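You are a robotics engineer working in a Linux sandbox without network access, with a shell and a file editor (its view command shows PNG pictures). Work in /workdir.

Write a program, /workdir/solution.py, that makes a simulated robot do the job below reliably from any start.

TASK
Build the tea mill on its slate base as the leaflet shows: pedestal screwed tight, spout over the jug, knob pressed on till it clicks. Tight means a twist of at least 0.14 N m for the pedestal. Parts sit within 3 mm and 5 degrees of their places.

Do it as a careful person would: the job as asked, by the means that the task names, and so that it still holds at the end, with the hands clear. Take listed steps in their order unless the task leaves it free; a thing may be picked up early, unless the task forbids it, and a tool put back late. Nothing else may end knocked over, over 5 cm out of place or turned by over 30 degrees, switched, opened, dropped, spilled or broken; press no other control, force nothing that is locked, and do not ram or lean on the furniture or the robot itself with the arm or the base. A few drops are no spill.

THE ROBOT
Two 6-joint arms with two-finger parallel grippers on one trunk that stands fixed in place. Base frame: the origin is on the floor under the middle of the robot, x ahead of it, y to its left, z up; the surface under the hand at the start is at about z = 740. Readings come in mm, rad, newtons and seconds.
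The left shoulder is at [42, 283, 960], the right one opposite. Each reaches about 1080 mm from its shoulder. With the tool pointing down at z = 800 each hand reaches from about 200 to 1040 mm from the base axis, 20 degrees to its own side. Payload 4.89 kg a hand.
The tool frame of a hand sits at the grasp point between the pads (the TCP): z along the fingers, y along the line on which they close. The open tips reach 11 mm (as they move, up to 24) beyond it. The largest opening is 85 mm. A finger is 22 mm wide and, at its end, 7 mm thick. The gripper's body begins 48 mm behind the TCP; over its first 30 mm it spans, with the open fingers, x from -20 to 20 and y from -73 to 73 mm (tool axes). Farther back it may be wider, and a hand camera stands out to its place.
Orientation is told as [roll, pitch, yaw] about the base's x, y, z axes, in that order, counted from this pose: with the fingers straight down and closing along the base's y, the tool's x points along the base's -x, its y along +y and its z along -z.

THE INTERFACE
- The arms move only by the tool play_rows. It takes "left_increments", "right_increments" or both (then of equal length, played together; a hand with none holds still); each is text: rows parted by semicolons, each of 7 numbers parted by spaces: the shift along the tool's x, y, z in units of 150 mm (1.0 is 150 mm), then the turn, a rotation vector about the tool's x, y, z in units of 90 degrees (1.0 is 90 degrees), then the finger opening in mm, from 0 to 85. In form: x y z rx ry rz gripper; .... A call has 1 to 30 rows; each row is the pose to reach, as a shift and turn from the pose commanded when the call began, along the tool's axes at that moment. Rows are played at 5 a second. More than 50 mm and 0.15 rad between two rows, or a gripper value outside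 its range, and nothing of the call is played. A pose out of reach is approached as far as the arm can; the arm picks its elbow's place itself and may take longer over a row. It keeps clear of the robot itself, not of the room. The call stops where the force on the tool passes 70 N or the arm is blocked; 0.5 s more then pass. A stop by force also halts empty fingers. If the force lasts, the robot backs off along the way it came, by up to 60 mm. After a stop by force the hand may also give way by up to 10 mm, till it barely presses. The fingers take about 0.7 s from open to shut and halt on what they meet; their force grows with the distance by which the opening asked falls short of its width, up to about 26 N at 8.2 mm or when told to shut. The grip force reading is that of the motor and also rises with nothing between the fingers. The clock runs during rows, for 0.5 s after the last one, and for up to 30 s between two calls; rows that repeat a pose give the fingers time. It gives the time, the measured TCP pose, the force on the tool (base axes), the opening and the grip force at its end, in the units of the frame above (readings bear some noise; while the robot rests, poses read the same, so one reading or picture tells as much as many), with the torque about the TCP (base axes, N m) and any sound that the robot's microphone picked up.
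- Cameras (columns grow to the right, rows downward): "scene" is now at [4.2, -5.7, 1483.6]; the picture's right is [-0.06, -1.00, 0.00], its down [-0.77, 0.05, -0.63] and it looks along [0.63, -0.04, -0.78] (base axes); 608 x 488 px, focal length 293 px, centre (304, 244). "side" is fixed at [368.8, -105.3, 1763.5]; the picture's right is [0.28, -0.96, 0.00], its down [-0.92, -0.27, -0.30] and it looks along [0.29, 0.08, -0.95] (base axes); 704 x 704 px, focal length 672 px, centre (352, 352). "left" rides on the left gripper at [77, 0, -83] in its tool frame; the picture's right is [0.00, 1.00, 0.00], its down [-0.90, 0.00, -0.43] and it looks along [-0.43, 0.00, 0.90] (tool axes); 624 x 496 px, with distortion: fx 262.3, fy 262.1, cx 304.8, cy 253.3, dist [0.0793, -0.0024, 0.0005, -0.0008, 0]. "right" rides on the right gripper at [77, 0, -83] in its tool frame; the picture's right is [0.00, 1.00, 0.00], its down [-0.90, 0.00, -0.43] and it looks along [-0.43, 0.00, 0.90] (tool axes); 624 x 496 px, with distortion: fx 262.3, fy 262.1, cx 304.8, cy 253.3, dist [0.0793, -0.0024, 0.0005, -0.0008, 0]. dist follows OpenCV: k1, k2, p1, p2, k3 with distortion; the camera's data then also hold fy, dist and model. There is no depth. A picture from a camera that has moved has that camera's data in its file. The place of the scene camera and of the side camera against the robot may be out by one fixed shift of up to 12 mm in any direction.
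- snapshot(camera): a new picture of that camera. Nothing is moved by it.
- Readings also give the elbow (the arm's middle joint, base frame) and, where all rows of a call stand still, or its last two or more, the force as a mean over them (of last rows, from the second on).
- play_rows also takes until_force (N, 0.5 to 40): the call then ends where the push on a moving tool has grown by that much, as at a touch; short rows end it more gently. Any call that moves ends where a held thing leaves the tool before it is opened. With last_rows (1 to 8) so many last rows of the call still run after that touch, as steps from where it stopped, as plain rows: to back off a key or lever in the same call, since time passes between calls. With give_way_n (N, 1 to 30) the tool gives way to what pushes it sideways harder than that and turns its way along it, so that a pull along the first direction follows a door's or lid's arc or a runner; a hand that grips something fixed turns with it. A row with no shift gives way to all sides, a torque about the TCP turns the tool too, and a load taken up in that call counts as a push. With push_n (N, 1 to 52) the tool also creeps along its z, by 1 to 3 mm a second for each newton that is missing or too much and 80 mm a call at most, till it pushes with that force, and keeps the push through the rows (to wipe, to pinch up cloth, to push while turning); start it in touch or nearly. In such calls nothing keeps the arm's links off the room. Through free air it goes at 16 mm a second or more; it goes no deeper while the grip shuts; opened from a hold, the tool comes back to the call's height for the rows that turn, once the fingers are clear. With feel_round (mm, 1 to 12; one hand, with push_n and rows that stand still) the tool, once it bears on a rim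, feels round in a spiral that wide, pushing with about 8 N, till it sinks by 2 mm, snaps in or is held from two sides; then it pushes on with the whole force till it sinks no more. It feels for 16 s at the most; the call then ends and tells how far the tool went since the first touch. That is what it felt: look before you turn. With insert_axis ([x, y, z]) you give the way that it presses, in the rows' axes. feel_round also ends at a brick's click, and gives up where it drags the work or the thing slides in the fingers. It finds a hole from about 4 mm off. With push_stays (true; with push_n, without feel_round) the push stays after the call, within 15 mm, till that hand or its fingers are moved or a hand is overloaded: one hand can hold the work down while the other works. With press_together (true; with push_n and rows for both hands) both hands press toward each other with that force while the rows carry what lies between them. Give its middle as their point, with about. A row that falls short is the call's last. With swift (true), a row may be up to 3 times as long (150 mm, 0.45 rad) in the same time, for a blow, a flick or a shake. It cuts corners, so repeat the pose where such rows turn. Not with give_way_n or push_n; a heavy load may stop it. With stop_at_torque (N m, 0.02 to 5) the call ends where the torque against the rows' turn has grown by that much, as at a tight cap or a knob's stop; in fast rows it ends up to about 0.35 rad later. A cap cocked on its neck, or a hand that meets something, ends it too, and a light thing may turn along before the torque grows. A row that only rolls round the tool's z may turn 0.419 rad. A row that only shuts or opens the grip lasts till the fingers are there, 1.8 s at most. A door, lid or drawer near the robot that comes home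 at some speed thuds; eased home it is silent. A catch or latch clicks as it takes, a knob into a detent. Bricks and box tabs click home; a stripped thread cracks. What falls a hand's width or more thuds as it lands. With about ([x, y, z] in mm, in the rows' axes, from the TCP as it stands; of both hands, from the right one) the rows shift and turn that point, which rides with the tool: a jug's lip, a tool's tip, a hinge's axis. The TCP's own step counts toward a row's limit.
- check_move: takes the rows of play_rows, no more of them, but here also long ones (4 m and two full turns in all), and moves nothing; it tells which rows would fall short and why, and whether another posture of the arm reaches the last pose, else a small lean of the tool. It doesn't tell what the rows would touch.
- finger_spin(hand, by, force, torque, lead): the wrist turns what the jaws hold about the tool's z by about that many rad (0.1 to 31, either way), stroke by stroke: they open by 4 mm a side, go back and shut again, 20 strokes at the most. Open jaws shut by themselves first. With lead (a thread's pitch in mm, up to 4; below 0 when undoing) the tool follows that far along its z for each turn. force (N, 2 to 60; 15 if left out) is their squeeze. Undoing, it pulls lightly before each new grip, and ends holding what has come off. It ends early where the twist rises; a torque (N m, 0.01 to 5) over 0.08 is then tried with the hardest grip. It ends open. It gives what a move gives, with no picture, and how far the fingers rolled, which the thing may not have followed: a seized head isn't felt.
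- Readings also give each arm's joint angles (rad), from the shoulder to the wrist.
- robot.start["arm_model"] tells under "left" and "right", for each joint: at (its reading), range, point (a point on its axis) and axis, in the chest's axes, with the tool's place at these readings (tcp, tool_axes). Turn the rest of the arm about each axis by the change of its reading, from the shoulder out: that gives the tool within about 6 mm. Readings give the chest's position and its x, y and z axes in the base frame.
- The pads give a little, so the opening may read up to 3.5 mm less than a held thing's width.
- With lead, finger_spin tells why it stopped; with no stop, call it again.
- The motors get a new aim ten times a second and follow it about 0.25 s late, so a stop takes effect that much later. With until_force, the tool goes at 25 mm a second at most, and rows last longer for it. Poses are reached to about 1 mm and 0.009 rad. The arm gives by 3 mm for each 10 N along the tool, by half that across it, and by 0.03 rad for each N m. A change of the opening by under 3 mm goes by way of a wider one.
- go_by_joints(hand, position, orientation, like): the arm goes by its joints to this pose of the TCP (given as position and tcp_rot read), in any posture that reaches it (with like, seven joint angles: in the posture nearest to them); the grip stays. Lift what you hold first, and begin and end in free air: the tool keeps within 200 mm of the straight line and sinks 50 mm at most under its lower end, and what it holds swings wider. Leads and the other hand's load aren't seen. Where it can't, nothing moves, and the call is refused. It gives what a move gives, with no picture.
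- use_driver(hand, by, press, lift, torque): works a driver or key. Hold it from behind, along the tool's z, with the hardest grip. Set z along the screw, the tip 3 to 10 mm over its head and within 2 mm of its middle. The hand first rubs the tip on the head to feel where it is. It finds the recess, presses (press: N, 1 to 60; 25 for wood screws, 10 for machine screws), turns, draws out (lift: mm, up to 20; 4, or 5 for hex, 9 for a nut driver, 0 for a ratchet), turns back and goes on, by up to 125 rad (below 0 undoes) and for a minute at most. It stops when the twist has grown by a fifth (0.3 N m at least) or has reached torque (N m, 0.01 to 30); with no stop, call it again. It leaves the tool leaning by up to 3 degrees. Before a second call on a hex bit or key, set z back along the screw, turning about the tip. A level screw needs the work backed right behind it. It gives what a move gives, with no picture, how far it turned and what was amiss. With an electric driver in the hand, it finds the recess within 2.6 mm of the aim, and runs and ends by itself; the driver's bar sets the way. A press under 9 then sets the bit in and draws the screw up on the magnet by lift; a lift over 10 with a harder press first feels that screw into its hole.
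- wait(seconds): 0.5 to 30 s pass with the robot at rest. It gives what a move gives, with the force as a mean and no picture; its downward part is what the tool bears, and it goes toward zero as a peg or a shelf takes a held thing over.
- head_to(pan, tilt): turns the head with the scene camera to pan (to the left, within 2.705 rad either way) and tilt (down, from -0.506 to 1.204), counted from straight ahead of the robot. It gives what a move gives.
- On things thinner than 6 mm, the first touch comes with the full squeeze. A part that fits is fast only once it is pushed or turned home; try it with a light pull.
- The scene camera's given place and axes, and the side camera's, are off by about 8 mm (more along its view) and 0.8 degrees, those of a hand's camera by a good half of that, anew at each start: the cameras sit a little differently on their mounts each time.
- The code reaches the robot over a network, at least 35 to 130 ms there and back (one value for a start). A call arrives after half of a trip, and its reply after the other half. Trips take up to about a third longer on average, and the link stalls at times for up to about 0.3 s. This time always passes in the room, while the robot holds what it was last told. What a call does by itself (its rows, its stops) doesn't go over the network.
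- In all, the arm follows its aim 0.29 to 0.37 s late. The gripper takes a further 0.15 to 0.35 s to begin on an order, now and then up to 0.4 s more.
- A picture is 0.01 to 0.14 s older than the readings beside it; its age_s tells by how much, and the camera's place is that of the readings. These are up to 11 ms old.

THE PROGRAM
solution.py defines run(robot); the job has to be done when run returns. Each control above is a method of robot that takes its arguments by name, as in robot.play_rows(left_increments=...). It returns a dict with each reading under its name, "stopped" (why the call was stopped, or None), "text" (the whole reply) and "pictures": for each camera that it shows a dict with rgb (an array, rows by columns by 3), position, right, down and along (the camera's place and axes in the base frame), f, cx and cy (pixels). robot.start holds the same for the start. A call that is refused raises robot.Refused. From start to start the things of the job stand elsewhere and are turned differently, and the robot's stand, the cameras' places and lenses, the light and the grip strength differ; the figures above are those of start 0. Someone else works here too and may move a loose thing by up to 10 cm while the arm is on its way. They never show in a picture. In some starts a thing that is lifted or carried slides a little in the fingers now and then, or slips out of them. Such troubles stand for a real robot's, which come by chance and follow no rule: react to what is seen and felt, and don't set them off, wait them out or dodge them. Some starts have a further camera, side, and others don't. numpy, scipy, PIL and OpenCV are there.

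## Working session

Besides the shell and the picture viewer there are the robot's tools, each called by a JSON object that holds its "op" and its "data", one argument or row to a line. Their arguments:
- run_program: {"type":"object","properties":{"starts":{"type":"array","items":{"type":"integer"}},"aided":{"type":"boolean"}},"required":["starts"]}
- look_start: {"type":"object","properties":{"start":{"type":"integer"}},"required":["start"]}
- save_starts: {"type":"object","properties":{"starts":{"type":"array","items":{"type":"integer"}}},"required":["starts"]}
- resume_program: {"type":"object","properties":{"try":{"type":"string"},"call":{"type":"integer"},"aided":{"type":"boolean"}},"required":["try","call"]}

Start 0 reads:
clock: 0.0
left_position: [550.3, 222.0, 1031.7]
left_tcp_rot: [0.0, 0.0, 0.002]
left_wrist_force: [-0.7, 0.2, 0.0]
left_moment: [0.0, -0.01, 0.0]
left_finger_gap: 85.0
left_gripper_force: 0.1
left_joint angles: [0.127, 0.084, 0.0, 1.772, 1.855, 1.571, 0.129]
left_elbow: [93.2, 409.3, 1384.2]
right_position: [648.5, -330.4, 1074.5]
right_tcp_rot: [0.0, 0.0, 0.0]
right_wrist_force: [0.7, 0.4, 0.0]
right_moment: [0.0, -0.01, -0.03]
right_finger_gap: 85.0
right_gripper_force: 0.0
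right_joint angles: [-0.077, 0.22, 0.0, 1.501, 1.721, 1.571, -0.077]
right_elbow: [151.7, -417.3, 1374.7]
chest position: [-0.0, -0.2, 959.9]
chest axes: [[1.0, 0.0004, 0.0], [-0.0004, 1.0, 0.0], [0.0, 0.0, 1.0]]
head pan, tilt: [-0.063, 0.888]
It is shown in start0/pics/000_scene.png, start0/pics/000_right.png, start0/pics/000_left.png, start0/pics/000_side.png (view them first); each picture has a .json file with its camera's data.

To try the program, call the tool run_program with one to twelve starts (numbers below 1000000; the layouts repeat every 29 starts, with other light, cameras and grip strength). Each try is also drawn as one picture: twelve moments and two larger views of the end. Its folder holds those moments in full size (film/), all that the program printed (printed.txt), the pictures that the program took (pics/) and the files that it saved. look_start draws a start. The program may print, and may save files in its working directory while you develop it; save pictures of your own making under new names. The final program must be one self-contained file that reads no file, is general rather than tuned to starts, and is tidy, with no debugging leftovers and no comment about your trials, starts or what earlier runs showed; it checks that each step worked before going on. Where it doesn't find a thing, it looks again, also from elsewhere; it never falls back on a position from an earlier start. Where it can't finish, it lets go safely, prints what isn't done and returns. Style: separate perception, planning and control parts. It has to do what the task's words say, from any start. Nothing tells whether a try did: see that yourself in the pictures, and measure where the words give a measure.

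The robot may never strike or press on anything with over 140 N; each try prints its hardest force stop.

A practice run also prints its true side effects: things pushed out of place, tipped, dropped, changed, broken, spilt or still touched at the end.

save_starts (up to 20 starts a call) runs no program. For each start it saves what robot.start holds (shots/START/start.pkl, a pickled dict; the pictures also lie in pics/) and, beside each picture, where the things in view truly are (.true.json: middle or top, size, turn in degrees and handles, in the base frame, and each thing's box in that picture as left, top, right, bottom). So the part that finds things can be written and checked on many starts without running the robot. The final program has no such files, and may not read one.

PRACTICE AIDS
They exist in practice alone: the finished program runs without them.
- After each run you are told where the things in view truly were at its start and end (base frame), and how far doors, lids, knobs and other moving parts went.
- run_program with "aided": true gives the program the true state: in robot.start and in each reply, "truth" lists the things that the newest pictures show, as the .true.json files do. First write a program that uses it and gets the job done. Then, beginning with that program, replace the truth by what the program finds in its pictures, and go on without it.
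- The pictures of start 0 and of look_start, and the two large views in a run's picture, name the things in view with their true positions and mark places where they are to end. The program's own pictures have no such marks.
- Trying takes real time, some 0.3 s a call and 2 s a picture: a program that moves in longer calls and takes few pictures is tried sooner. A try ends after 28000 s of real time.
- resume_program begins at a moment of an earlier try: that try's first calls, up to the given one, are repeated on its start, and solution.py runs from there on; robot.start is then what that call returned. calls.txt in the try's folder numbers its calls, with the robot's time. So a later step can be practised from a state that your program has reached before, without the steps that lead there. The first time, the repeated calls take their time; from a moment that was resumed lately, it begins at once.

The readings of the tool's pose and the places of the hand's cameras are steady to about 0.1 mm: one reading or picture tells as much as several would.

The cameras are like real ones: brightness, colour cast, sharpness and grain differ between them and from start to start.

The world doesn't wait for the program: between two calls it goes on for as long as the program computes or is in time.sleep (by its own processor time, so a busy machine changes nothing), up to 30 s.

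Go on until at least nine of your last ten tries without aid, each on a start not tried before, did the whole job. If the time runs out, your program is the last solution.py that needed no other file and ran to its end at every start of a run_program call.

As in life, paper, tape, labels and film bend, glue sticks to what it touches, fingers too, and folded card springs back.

```bash
cd /workdir; ls -laR . | head -50; cat start0/pics/*.json; nproc; free -g; python3 -V
```

```text
.:
total 16
drwxr-xr-x  4 agent agent 4096 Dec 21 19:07 .
drwxr-xr-x 22 root  root  4096 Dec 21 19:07 ..
drwxr-xr-x  2 agent agent 4096 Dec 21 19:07 pics
drwxr-xr-x  3 agent agent 4096 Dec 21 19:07 start0

./pics:
total 8
drwxr-xr-x 2 agent agent 4096 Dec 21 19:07 .
drwxr-xr-x 4 agent agent 4096 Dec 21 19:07 ..

./start0:
total 12
drwxr-xr-x 3 agent agent 4096 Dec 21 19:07 .
drwxr-xr-x 4 agent agent 4096 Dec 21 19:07 ..
drwxr-xr-x 2 agent agent 4096 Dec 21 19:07 pics

./start0/pics:
total 1656
drwxr-xr-x 2 agent agent   4096 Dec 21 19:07 .
drwxr-xr-x 3 agent agent   4096 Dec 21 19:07 ..
-rw-r--r-- 1 agent agent    272 Jan  1  1970 000_left.json
-rw-r--r-- 1 agent agent 344763 Jan  1  1970 000_left.png
-rw-r--r-- 1 agent agent    275 Jan  1  1970 000_right.json
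-rw-r--r-- 1 agent agent 374120 Jan  1  1970 000_right.png
-rw-r--r-- 1 agent agent    190 Jan  1  1970 000_scene.json
-rw-r--r-- 1 agent agent 367995 Jan  1  1970 000_scene.png
-rw-r--r-- 1 agent agent    193 Jan  1  1970 000_side.json
-rw-r--r-- 1 agent agent 574145 Jan  1  1970 000_side.png
{"position": [474.8, 222.1, 1115.0], "right": [-0.0007, 1.0, -0.001], "down": [0.9027, 0.001, 0.4302], "along": [0.4302, -0.0006, -0.9027], "f": 262.3, "cx": 304.8, "cy": 253.3, "fy": 262.1, "dist": [0.0793, -0.0024, 0.0005, -0.0008, 0], "model": "radial", "age_s": 0.019}{"position": [572.2, -329.9, 1158.2], "right": [-0.0006, 1.0, -0.0008], "down": [0.9029, 0.0009, 0.4299], "along": [0.4299, -0.0004, -0.9029], "f": 262.3, "cx": 304.8, "cy": 253.3, "fy": 262.1, "dist": [0.0793, -0.0024, 0.0005, -0.0008, 0], "model": "radial", "age_s": 0.043}{"position": [4.2, -5.7, 1483.6], "right": [-0.0631, -0.998, 0.0], "down": [-0.774, 0.0489, -0.6313], "along": [0.63, -0.0398, -0.7756], "f": 293.4, "cx": 304.0, "cy": 244.0, "age_s": 0.038}{"position": [368.8, -105.3, 1763.5], "right": [0.2794, -0.9602, 0.0], "down": [-0.9151, -0.2663, -0.303], "along": [0.2909, 0.0846, -0.953], "f": 672.4, "cx": 352.0, "cy": 352.0, "age_s": 0.1}2
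               total        used        free      shared  buff/cache   available
Mem:               3           0           3           0           0           3
Swap:              0           0           0
Python 3.13.15
```

View /workdir/start0/pics/000_scene.png

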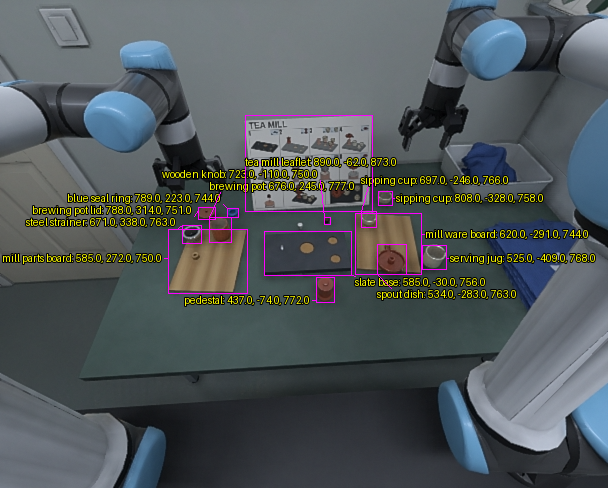

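View /workdir/start0/pics/000_right.png

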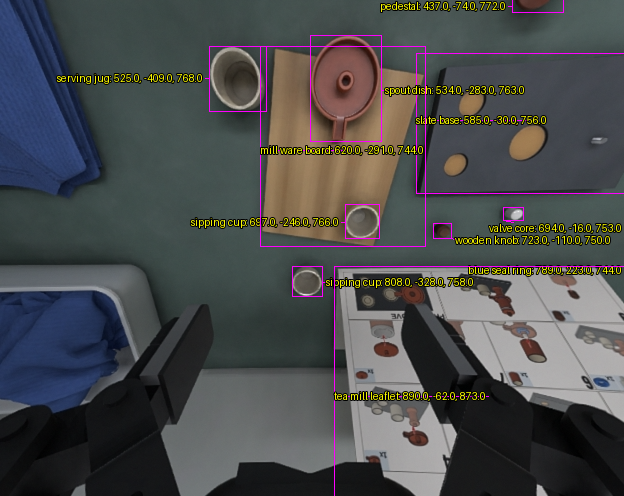

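View /workdir/start0/pics/000_left.png

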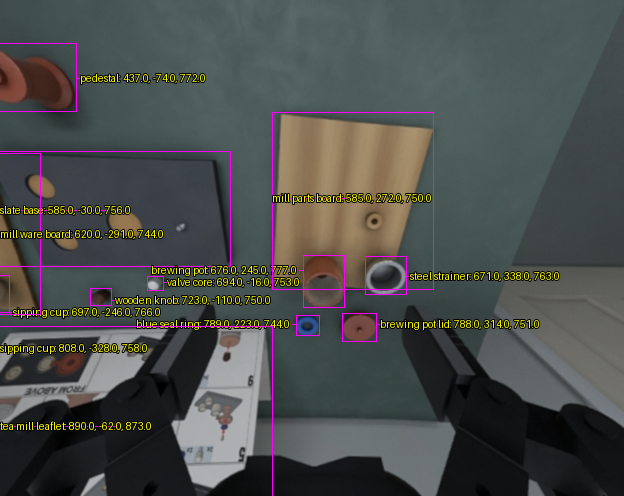

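View /workdir/start0/pics/000_side.png

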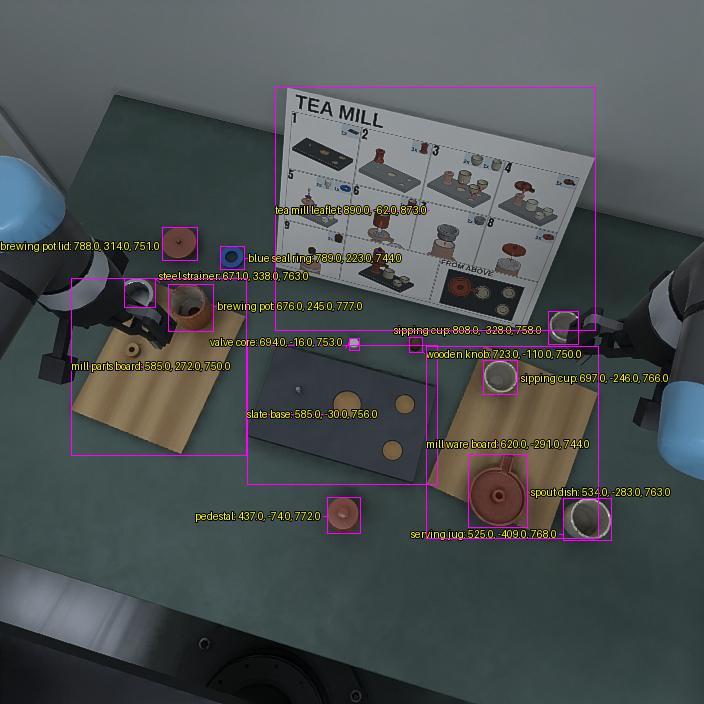

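{"op": "save_starts", "data": {
  "starts": [0,1,2,3,4,5,6,7,8,9,10,11,12,13,14]
}}

```text
shots/0: start.pkl, pics/000_scene.true.json, pics/000_right.true.json, pics/000_left.true.json, pics/000_side.true.json
shots/1: start.pkl, pics/000_scene.true.json, pics/000_right.true.json, pics/000_left.true.json, pics/000_side.true.json
shots/2: start.pkl, pics/000_scene.true.json, pics/000_right.true.json, pics/000_left.true.json, pics/000_side.true.json
shots/3: start.pkl, pics/000_scene.true.json, pics/000_right.true.json, pics/000_left.true.json, pics/000_side.true.json
shots/4: start.pkl, pics/000_scene.true.json, pics/000_right.true.json, pics/000_left.true.json, pics/000_side.true.json
shots/5: start.pkl, pics/000_scene.true.json, pics/000_right.true.json, pics/000_left.true.json, pics/000_side.true.json
shots/6: start.pkl, pics/000_scene.true.json, pics/000_right.true.json, pics/000_left.true.json, pics/000_side.true.json
shots/7: start.pkl, pics/000_scene.true.json, pics/000_right.true.json, pics/000_left.true.json, pics/000_side.true.json
shots/8: start.pkl, pics/000_scene.true.json, pics/000_right.true.json, pics/000_left.true.json, pics/000_side.true.json
shots/9: start.pkl, pics/000_scene.true.json, pics/000_right.true.json, pics/000_left.true.json, pics/000_side.true.json
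shots/10: start.pkl, pics/000_scene.true.json, pics/000_right.true.json, pics/000_left.true.json, pics/000_side.true.json
shots/11: start.pkl, pics/000_scene.true.json, pics/000_right.true.json, pics/000_left.true.json, pics/000_side.true.json
shots/12: start.pkl, pics/000_scene.true.json, pics/000_right.true.json, pics/000_left.true.json, pics/000_side.true.json
shots/13: start.pkl, pics/000_scene.true.json, pics/000_right.true.json, pics/000_left.true.json, pics/000_side.true.json
shots/14: start.pkl, pics/000_scene.true.json, pics/000_right.true.json, pics/000_left.true.json, pics/000_side.true.json
```

{"op": "save_starts", "data": {
  "starts": [15,16,17,18,19,20,21,22,23,24,25,26,27,28]
}}

```text
shots/15: start.pkl, pics/000_scene.true.json, pics/000_right.true.json, pics/000_left.true.json, pics/000_side.true.json
shots/16: start.pkl, pics/000_scene.true.json, pics/000_right.true.json, pics/000_left.true.json, pics/000_side.true.json
shots/17: start.pkl, pics/000_scene.true.json, pics/000_right.true.json, pics/000_left.true.json, pics/000_side.true.json
shots/18: start.pkl, pics/000_scene.true.json, pics/000_right.true.json, pics/000_left.true.json, pics/000_side.true.json
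shots/19: start.pkl, pics/000_scene.true.json, pics/000_right.true.json, pics/000_left.true.json, pics/000_side.true.json
shots/20: start.pkl, pics/000_scene.true.json, pics/000_right.true.json, pics/000_left.true.json, pics/000_side.true.json
shots/21: start.pkl, pics/000_scene.true.json, pics/000_right.true.json, pics/000_left.true.json, pics/000_side.true.json
shots/22: start.pkl, pics/000_scene.true.json, pics/000_right.true.json, pics/000_left.true.json, pics/000_side.true.json
shots/23: start.pkl, pics/000_scene.true.json, pics/000_right.true.json, pics/000_left.true.json, pics/000_side.true.json
shots/24: start.pkl, pics/000_scene.true.json, pics/000_right.true.json, pics/000_left.true.json, pics/000_side.true.json
shots/25: start.pkl, pics/000_scene.true.json, pics/000_right.true.json, pics/000_left.true.json, pics/000_side.true.json
shots/26: start.pkl, pics/000_scene.true.json, pics/000_right.true.json, pics/000_left.true.json, pics/000_side.true.json
shots/27: start.pkl, pics/000_scene.true.json, pics/000_right.true.json, pics/000_left.true.json, pics/000_side.true.json
shots/28: start.pkl, pics/000_scene.true.json, pics/000_right.true.json, pics/000_left.true.json, pics/000_side.true.json
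```

```bash
cd /workdir; ls -R shots/0; python3 -c "
import json,pickle
for c in ['scene','right','left','side']:
    print(c); d=json.load(open(f'shots/0/pics/000_{c}.true.json'))
    if isinstance(d,list):
        for x in d: print(x)
    else: print(d)
s=pickle.load(open('shots/0/start.pkl','rb'))
for k,v in s.items():
    if k!='pictures': print(k,':',v)
for k,v in s['pictures'].items():
    print(k,{a:b for a,b in v.items() if a!='rgb'})
"; pip list 2>/dev/null
```

```text
shots/0:
pics
start.pkl

shots/0/pics:
000_left.json
000_left.png
000_left.true.json
000_right.json
000_right.png
000_right.true.json
000_scene.json
000_scene.png
000_scene.true.json
000_side.json
000_side.png
000_side.true.json
scene
{'time_s': 0.0, 'things': [{'name': 'slate base', 'centre': [585.0, -30.0, 756.0], 'size': [260.0, 150.0, 32.0], 'yaw': -90.0, 'tilt': 0, 'foot_top_z': [740.0, 772.0], 'box': [264, 231, 351, 275]}, {'name': 'spout dish', 'centre': [534.0, -283.0, 763.0], 'size': [106.0, 84.0, 31.0], 'yaw': -4.0, 'tilt': 0, 'foot_top_z': [748.0, 779.0], 'box': [377, 244, 406, 274]}, {'name': 'blue seal ring', 'centre': [789.0, 223.0, 744.0], 'size': [40.0, 40.0, 8.0], 'yaw': 165.0, 'tilt': 0, 'foot_top_z': [740.0, 748.0], 'box': [227, 208, 238, 217]}, {'name': 'valve core', 'centre': [694.0, -16.0, 753.0], 'size': [16.0, 16.0, 26.0], 'yaw': 131.0, 'tilt': 0, 'foot_top_z': [740.0, 766.0]}, {'name': 'brewing pot', 'centre': [676.0, 245.0, 777.0], 'size': [58.0, 58.0, 58.0], 'yaw': 140.0, 'tilt': 0, 'foot_top_z': [748.0, 806.0], 'box': [209, 217, 231, 242]}, {'name': 'steel strainer', 'centre': [671.0, 338.0, 763.0], 'size': [58.0, 58.0, 31.0], 'yaw': -105.0, 'tilt': 0, 'foot_top_z': [748.0, 779.0], 'box': [182, 225, 201, 243]}, {'name': 'brewing pot lid', 'centre': [788.0, 314.0, 751.0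], 'size': [58.0, 58.0, 22.0], 'yaw': -179.0, 'tilt': 0, 'foot_top_z': [740.0, 762.0], 'box': [198, 207, 215, 219]}, {'name': 'serving jug', 'centre': [525.0, -409.0, 768.0], 'size': [56.0, 56.0, 56.0], 'yaw': 1.0, 'tilt': 0, 'foot_top_z': [740.0, 796.0], 'box': [422, 245, 446, 269]}, {'name': 'sipping cup', 'centre': [697.0, -246.0, 766.0], 'size': [50.0, 50.0, 36.0], 'yaw': 170.0, 'tilt': 0, 'foot_top_z': [748.0, 784.0], 'box': [361, 211, 376, 227]}, {'name': 'sipping cup', 'centre': [808.0, -328.0, 758.0], 'size': [50.0, 50.0, 36.0], 'yaw': -99.0, 'tilt': 0, 'foot_top_z': [740.0, 776.0], 'box': [378, 191, 392, 205]}, {'name': 'pedestal', 'centre': [437.0, -74.0, 772.0], 'size': [48.0, 48.0, 64.0], 'yaw': 149.0, 'tilt': 0, 'foot_top_z': [740.0, 803.0], 'box': [316, 277, 334, 302]}, {'name': 'wooden knob', 'centre': [723.0, -110.0, 750.0], 'size': [20.0, 20.0, 20.0], 'yaw': 10.0, 'tilt': 0, 'foot_top_z': [740.0, 760.0], 'box': [324, 217, 330, 224]}, {'name': 'mill parts board', 'centre': [585.0, 272.0, 750.0], 'size': [190.0, 240.0, 21.0], 'yaw': -95.0, 'tilt': 0, 'foot_top_z': [740.0, 761.0], 'box': [168, 229, 247, 293]}, {'name': 'mill ware board', 'centre': [620.0, -291.0, 744.0], 'size': [190.0, 240.0, 8.0], 'yaw': -98.0, 'tilt': 0, 'foot_top_z': [740.0, 748.0], 'box': [355, 213, 421, 274]}, {'name': 'tea mill leaflet', 'centre': [890.0, -62.0, 873.0], 'size': [420.0, 193.0, 265.0], 'yaw': -89.0, 'tilt': 0, 'foot_top_z': [740.0, 1005.0], 'box': [245, 115, 372, 211]}]}
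right
{'time_s': 0.0, 'things': [{'name': 'slate base', 'centre': [585.0, -30.0, 756.0], 'size': [260.0, 150.0, 32.0], 'yaw': -90.0, 'tilt': 0, 'foot_top_z': [740.0, 772.0], 'box': [416, 53, 644, 193]}, {'name': 'spout dish', 'centre': [534.0, -283.0, 763.0], 'size': [106.0, 84.0, 31.0], 'yaw': -4.0, 'tilt': 0, 'foot_top_z': [748.0, 779.0], 'box': [310, 35, 381, 141]}, {'name': 'blue seal ring', 'centre': [789.0, 223.0, 744.0], 'size': [40.0, 40.0, 8.0], 'yaw': 165.0, 'tilt': 0, 'foot_top_z': [740.0, 748.0], 'box': [630, 262, 634, 274]}, {'name': 'valve core', 'centre': [694.0, -16.0, 753.0], 'size': [16.0, 16.0, 26.0], 'yaw': 131.0, 'tilt': 0, 'foot_top_z': [740.0, 766.0], 'box': [503, 207, 523, 220]}, {'name': 'brewing pot', 'centre': [676.0, 245.0, 777.0], 'size': [58.0, 58.0, 58.0], 'yaw': 140.0, 'tilt': 0, 'foot_top_z': [748.0, 806.0]}, {'name': 'steel strainer', 'centre': [671.0, 338.0, 763.0], 'size': [58.0, 58.0, 31.0], 'yaw': -105.0, 'tilt': 0, 'foot_top_z': [748.0, 779.0]}, {'name': 'brewing pot lid', 'centre': [788.0, 314.0, 751.0], 'size': [58.0, 58.0, 22.0], 'yaw': -179.0, 'tilt': 0, 'foot_top_z': [740.0, 762.0]}, {'name': 'serving jug', 'centre': [525.0, -409.0, 768.0], 'size': [56.0, 56.0, 56.0], 'yaw': 1.0, 'tilt': 0, 'foot_top_z': [740.0, 796.0], 'box': [209, 46, 266, 111]}, {'name': 'sipping cup', 'centre': [697.0, -246.0, 766.0], 'size': [50.0, 50.0, 36.0], 'yaw': 170.0, 'tilt': 0, 'foot_top_z': [748.0, 784.0], 'box': [345, 204, 379, 238]}, {'name': 'sipping cup', 'centre': [808.0, -328.0, 758.0], 'size': [50.0, 50.0, 36.0], 'yaw': -99.0, 'tilt': 0, 'foot_top_z': [740.0, 776.0], 'box': [292, 266, 322, 296]}, {'name': 'pedestal', 'centre': [437.0, -74.0, 772.0], 'size': [48.0, 48.0, 64.0], 'yaw': 149.0, 'tilt': 0, 'foot_top_z': [740.0, 803.0], 'box': [512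, -14, 563, 12]}, {'name': 'wooden knob', 'centre': [723.0, -110.0, 750.0], 'size': [20.0, 20.0, 20.0], 'yaw': 10.0, 'tilt': 0, 'foot_top_z': [740.0, 760.0], 'box': [433, 223, 451, 238]}, {'name': 'mill parts board', 'centre': [585.0, 272.0, 750.0], 'size': [190.0, 240.0, 21.0], 'yaw': -95.0, 'tilt': 0, 'foot_top_z': [740.0, 761.0]}, {'name': 'mill ware board', 'centre': [620.0, -291.0, 744.0], 'size': [190.0, 240.0, 8.0], 'yaw': -98.0, 'tilt': 0, 'foot_top_z': [740.0, 748.0], 'box': [260, 46, 425, 246]}, {'name': 'tea mill leaflet', 'centre': [890.0, -62.0, 873.0], 'size': [420.0, 193.0, 265.0], 'yaw': -89.0, 'tilt': 0, 'foot_top_z': [740.0, 1005.0], 'box': [334, 266, 652, 530]}]}
left
{'time_s': 0.0, 'things': [{'name': 'slate base', 'centre': [585.0, -30.0, 756.0], 'size': [260.0, 150.0, 32.0], 'yaw': -90.0, 'tilt': 0, 'foot_top_z': [740.0, 772.0], 'box': [-15, 151, 230, 266]}, {'name': 'spout dish', 'centre': [534.0, -283.0, 763.0], 'size': [106.0, 84.0, 31.0], 'yaw': -4.0, 'tilt': 0, 'foot_top_z': [748.0, 779.0]}, {'name': 'blue seal ring', 'centre': [789.0, 223.0, 744.0], 'size': [40.0, 40.0, 8.0], 'yaw': 165.0, 'tilt': 0, 'foot_top_z': [740.0, 748.0], 'box': [296, 315, 319, 335]}, {'name': 'valve core', 'centre': [694.0, -16.0, 753.0], 'size': [16.0, 16.0, 26.0], 'yaw': 131.0, 'tilt': 0, 'foot_top_z': [740.0, 766.0], 'box': [147, 276, 163, 290]}, {'name': 'brewing pot', 'centre': [676.0, 245.0, 777.0], 'size': [58.0, 58.0, 58.0], 'yaw': 140.0, 'tilt': 0, 'foot_top_z': [748.0, 806.0], 'box': [303, 255, 344, 307]}, {'name': 'steel strainer', 'centre': [671.0, 338.0, 763.0], 'size': [58.0, 58.0, 31.0], 'yaw': -105.0, 'tilt': 0, 'foot_top_z': [748.0, 779.0], 'box': [365, 256, 406, 294]}, {'name': 'brewing pot lid', 'centre': [788.0, 314.0, 751.0], 'size': [58.0, 58.0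, 22.0], 'yaw': -179.0, 'tilt': 0, 'foot_top_z': [740.0, 762.0], 'box': [342, 313, 376, 341]}, {'name': 'serving jug', 'centre': [525.0, -409.0, 768.0], 'size': [56.0, 56.0, 56.0], 'yaw': 1.0, 'tilt': 0, 'foot_top_z': [740.0, 796.0]}, {'name': 'sipping cup', 'centre': [697.0, -246.0, 766.0], 'size': [50.0, 50.0, 36.0], 'yaw': 170.0, 'tilt': 0, 'foot_top_z': [748.0, 784.0], 'box': [-27, 275, 9, 312]}, {'name': 'sipping cup', 'centre': [808.0, -328.0, 758.0], 'size': [50.0, 50.0, 36.0], 'yaw': -99.0, 'tilt': 0, 'foot_top_z': [740.0, 776.0], 'box': [-29, 331, -10, 362]}, {'name': 'pedestal', 'centre': [437.0, -74.0, 772.0], 'size': [48.0, 48.0, 64.0], 'yaw': 149.0, 'tilt': 0, 'foot_top_z': [740.0, 803.0], 'box': [-35, 43, 76, 111]}, {'name': 'wooden knob', 'centre': [723.0, -110.0, 750.0], 'size': [20.0, 20.0, 20.0], 'yaw': 10.0, 'tilt': 0, 'foot_top_z': [740.0, 760.0], 'box': [90, 288, 111, 305]}, {'name': 'mill parts board', 'centre': [585.0, 272.0, 750.0], 'size': [190.0, 240.0, 21.0], 'yaw': -95.0, 'tilt': 0, 'foot_top_z': [740.0, 761.0], 'box': [272, 112, 433, 289]}, {'name': 'mill ware board', 'centre': [620.0, -291.0, 744.0], 'size': [190.0, 240.0, 8.0], 'yaw': -98.0, 'tilt': 0, 'foot_top_z': [740.0, 748.0], 'box': [-29, 153, 40, 314]}, {'name': 'tea mill leaflet', 'centre': [890.0, -62.0, 873.0], 'size': [420.0, 193.0, 265.0], 'yaw': -89.0, 'tilt': 0, 'foot_top_z': [740.0, 1005.0], 'box': [-44, 326, 272, 531]}]}
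side
{'time_s': 0.0, 'things': [{'name': 'slate base', 'centre': [585.0, -30.0, 756.0], 'size': [260.0, 150.0, 32.0], 'yaw': -90.0, 'tilt': 0, 'foot_top_z': [740.0, 772.0], 'box': [247, 345, 437, 484]}, {'name': 'spout dish', 'centre': [534.0, -283.0, 763.0], 'size': [106.0, 84.0, 31.0], 'yaw': -4.0, 'tilt': 0, 'foot_top_z': [748.0, 779.0], 'box': [468, 454, 527, 527]}, {'name': 'blue seal ring', 'centre': [789.0, 223.0, 744.0], 'size': [40.0, 40.0, 8.0], 'yaw': 165.0, 'tilt': 0, 'foot_top_z': [740.0, 748.0], 'box': [220, 246, 244, 269]}, {'name': 'valve core', 'centre': [694.0, -16.0, 753.0], 'size': [16.0, 16.0, 26.0], 'yaw': 131.0, 'tilt': 0, 'foot_top_z': [740.0, 766.0], 'box': [349, 338, 359, 350]}, {'name': 'brewing pot', 'centre': [676.0, 245.0, 777.0], 'size': [58.0, 58.0, 58.0], 'yaw': 140.0, 'tilt': 0, 'foot_top_z': [748.0, 806.0], 'box': [168, 284, 213, 331]}, {'name': 'steel strainer', 'centre': [671.0, 338.0, 763.0], 'size': [58.0, 58.0, 31.0], 'yaw': -105.0, 'tilt': 0, 'foot_top_z': [748.0, 779.0], 'box': [124, 278, 155, 307]}, {'name': 'brewing pot lid', 'centre': [788.0, 314.0, 751.0], 'size': [58.0, 58.0, 22.0], 'yaw': -179.0, 'tilt': 0, 'foot_top_z': [740.0, 762.0], 'box': [162, 227, 197, 260]}, {'name': 'serving jug', 'centre': [525.0, -409.0, 768.0], 'size': [56.0, 56.0, 56.0], 'yaw': 1.0, 'tilt': 0, 'foot_top_z': [740.0, 796.0], 'box': [563, 498, 611, 540]}, {'name': 'sipping cup', 'centre': [697.0, -246.0, 766.0], 'size': [50.0, 50.0, 36.0], 'yaw': 170.0, 'tilt': 0, 'foot_top_z': [748.0, 784.0], 'box': [483, 360, 517, 394]}, {'name': 'sipping cup', 'centre': [808.0, -328.0, 758.0], 'size': [50.0, 50.0, 36.0], 'yaw': -99.0, 'tilt': 0, 'foot_top_z': [740.0, 776.0], 'box': [548, 311, 578, 344]}, {'name': 'pedestal', 'centre': [437.0, -74.0, 772.0], 'size':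 [48.0, 48.0, 64.0], 'yaw': 149.0, 'tilt': 0, 'foot_top_z': [740.0, 803.0], 'box': [327, 497, 360, 533]}, {'name': 'wooden knob', 'centre': [723.0, -110.0, 750.0], 'size': [20.0, 20.0, 20.0], 'yaw': 10.0, 'tilt': 0, 'foot_top_z': [740.0, 760.0], 'box': [409, 337, 422, 352]}, {'name': 'mill parts board', 'centre': [585.0, 272.0, 750.0], 'size': [190.0, 240.0, 21.0], 'yaw': -95.0, 'tilt': 0, 'foot_top_z': [740.0, 761.0], 'box': [71, 278, 246, 455]}, {'name': 'mill ware board', 'centre': [620.0, -291.0, 744.0], 'size': [190.0, 240.0, 8.0], 'yaw': -98.0, 'tilt': 0, 'foot_top_z': [740.0, 748.0], 'box': [426, 346, 598, 538]}, {'name': 'tea mill leaflet', 'centre': [890.0, -62.0, 873.0], 'size': [420.0, 193.0, 265.0], 'yaw': -89.0, 'tilt': 0, 'foot_top_z': [740.0, 1005.0], 'box': [275, 87, 595, 330]}]}
stopped : None
text : clock: 0.0
left_position: [550.3, 222.0, 1031.7]
left_tcp_rot: [0.0, 0.0, 0.002]
left_wrist_force: [-0.7, 0.2, 0.0]
left_moment: [0.0, -0.01, 0.0]
left_finger_gap: 85.0
left_gripper_force: 0.1
left_joint angles: [0.127, 0.084, 0.0, 1.772, 1.855, 1.571, 0.129]
left_elbow: [93.2, 409.3, 1384.2]
right_position: [648.5, -330.4, 1074.5]
right_tcp_rot: [0.0, 0.0, 0.0]
right_wrist_force: [0.7, 0.4, 0.0]
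right_moment: [0.0, -0.01, -0.03]
right_finger_gap: 85.0
right_gripper_force: 0.0
right_joint angles: [-0.077, 0.22, 0.0, 1.501, 1.721, 1.571, -0.077]
right_elbow: [151.7, -417.3, 1374.7]
chest position: [-0.0, -0.2, 959.9]
chest axes: [[1.0, 0.0004, 0.0], [-0.0004, 1.0, 0.0], [0.0, 0.0, 1.0]]
head pan, tilt: [-0.063, 0.888]
clock : 0.0
left_position : [550.3, 222.0, 1031.7]
left_tcp_rot : [0.0, 0.0, 0.002]
left_wrist_force : [-0.7, 0.2, 0.0]
left_moment : [0.0, -0.01, 0.0]
left_finger_gap : 85.0
left_gripper_force : 0.1
left_joint angles : [0.127, 0.084, 0.0, 1.772, 1.855, 1.571, 0.129]
left_elbow : [93.2, 409.3, 1384.2]
right_position : [648.5, -330.4, 1074.5]
right_tcp_rot : [0.0, 0.0, 0.0]
right_wrist_force : [0.7, 0.4, 0.0]
right_moment : [0.0, -0.01, -0.03]
right_finger_gap : 85.0
right_gripper_force : 0.0
right_joint angles : [-0.077, 0.22, 0.0, 1.501, 1.721, 1.571, -0.077]
right_elbow : [151.7, -417.3, 1374.7]
chest position : [-0.0, -0.2, 959.9]
chest axes : [[1.0, 0.0004, 0.0], [-0.0004, 1.0, 0.0], [0.0, 0.0, 1.0]]
head pan, tilt : [-0.063, 0.888]
arm_model : {'left': {'at': [0.12776, 0.08325, 0.0, 1.77151, 1.85494, 1.57045, 0.12846], 'range': [[-2.96706, 2.96706], [-1.65806, 1.95477], [0.0, 0.0], [0.03491, 2.86234], [-1.15192, 4.76475], [-2.96706, 2.96706], [-3.05433, 3.05433]], 'point': [[60.0, 420.0, 0.0], [42.4, 283.1, 0.0], [42.4, 283.1, 0.0], [94.1, 408.6, 423.5], [467.4, 360.6, 313.7], [451.2, 234.6, 313.7], [550.4, 221.9, 213.8]], 'axis': [[0.0, 0.0, -1.0], [0.1275, 0.9918, 0.0], [0.0, 0.0, 0.0], [0.1275, 0.9918, 0.0], [-0.1275, -0.9918, 0.0], [0.9918, -0.1275, 0.0003], [-0.0002, 0.0003, 1.0]], 'slides': [False, False, False, False, False, False, False], 'tcp': [550.4, 221.8, 71.7], 'tool_axes': [[-1.0, -0.0006, -0.0002], [-0.0006, 1.0, -0.0003], [0.0002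, -0.0003, -1.0]]}, 'right': {'at': [-0.07627, 0.21904, 0.0, 1.50116, 1.7202, 1.57097, -0.07679], 'range': [[-2.96706, 2.96706], [-1.65806, 1.95477], [0.0, 0.0], [0.03491, 2.86234], [-1.15192, 4.76475], [-2.96706, 2.96706], [-3.05433, 3.05433]], 'point': [[60.0, -420.0, 0.0], [70.5, -282.4, 0.0], [70.5, -282.4, 0.0], [152.6, -420.1, 414.8], [539.1, -449.6, 356.5], [548.8, -323.0, 356.5], [648.5, -330.6, 256.5]], 'axis': [[0.0, 0.0, 1.0], [0.0763, 0.9971, 0.0], [0.0, 0.0, 0.0], [0.0763, 0.9971, 0.0], [-0.0763, -0.9971, 0.0], [-0.9971, 0.0763, 0.0], [0.0, -0.0002, -1.0]], 'slides': [False, False, False, False, False, False, False], 'tcp': [648.5, -330.7, 114.5], 'tool_axes': [[-1.0, -0.0004, 0.0], [-0.0004, 1.0, -0.0002], [0.0, -0.0002, -1.0]]}}
scene {'position': array([   4.2,   -5.7, 1483.6]), 'right': array([-0.0631, -0.998 ,  0.    ]), 'down': array([-0.774 ,  0.0489, -0.6313]), 'along': array([ 0.63  , -0.0398, -0.7756]), 'f': 293.4, 'cx': 304.0, 'cy': 244.0, 'age_s': 0.038}
right {'position': array([ 572.2, -329.9, 1158.2]), 'right': array([-6.e-04,  1.e+00, -8.e-04]), 'down': array([9.029e-01, 9.000e-04, 4.299e-01]), 'along': array([ 4.299e-01, -4.000e-04, -9.029e-01]), 'f': 262.3, 'cx': 304.8, 'cy': 253.3, 'fy': 262.1, 'dist': array([ 0.0793, -0.0024,  0.0005, -0.0008,  0.    ]), 'model': 'radial', 'age_s': 0.043}
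left {'position': array([ 474.8,  222.1, 1115. ]), 'right': array([-7.e-04,  1.e+00, -1.e-03]), 'down': array([0.9027, 0.001 , 0.4302]), 'along': array([ 4.302e-01, -6.000e-04, -9.027e-01]), 'f': 262.3, 'cx': 304.8, 'cy': 253.3, 'fy': 262.1, 'dist': array([ 0.0793, -0.0024,  0.0005, -0.0008,  0.    ]), 'model': 'radial', 'age_s': 0.019}
side {'position': array([ 368.8, -105.3, 1763.5]), 'right': array([ 0.2794, -0.9602,  0.    ]), 'down': array([-0.9151, -0.2663, -0.303 ]), 'along': array([ 0.2909,  0.0846, -0.953 ]), 'f': 672.4, 'cx': 352.0, 'cy': 352.0, 'age_s': 0.1}
```

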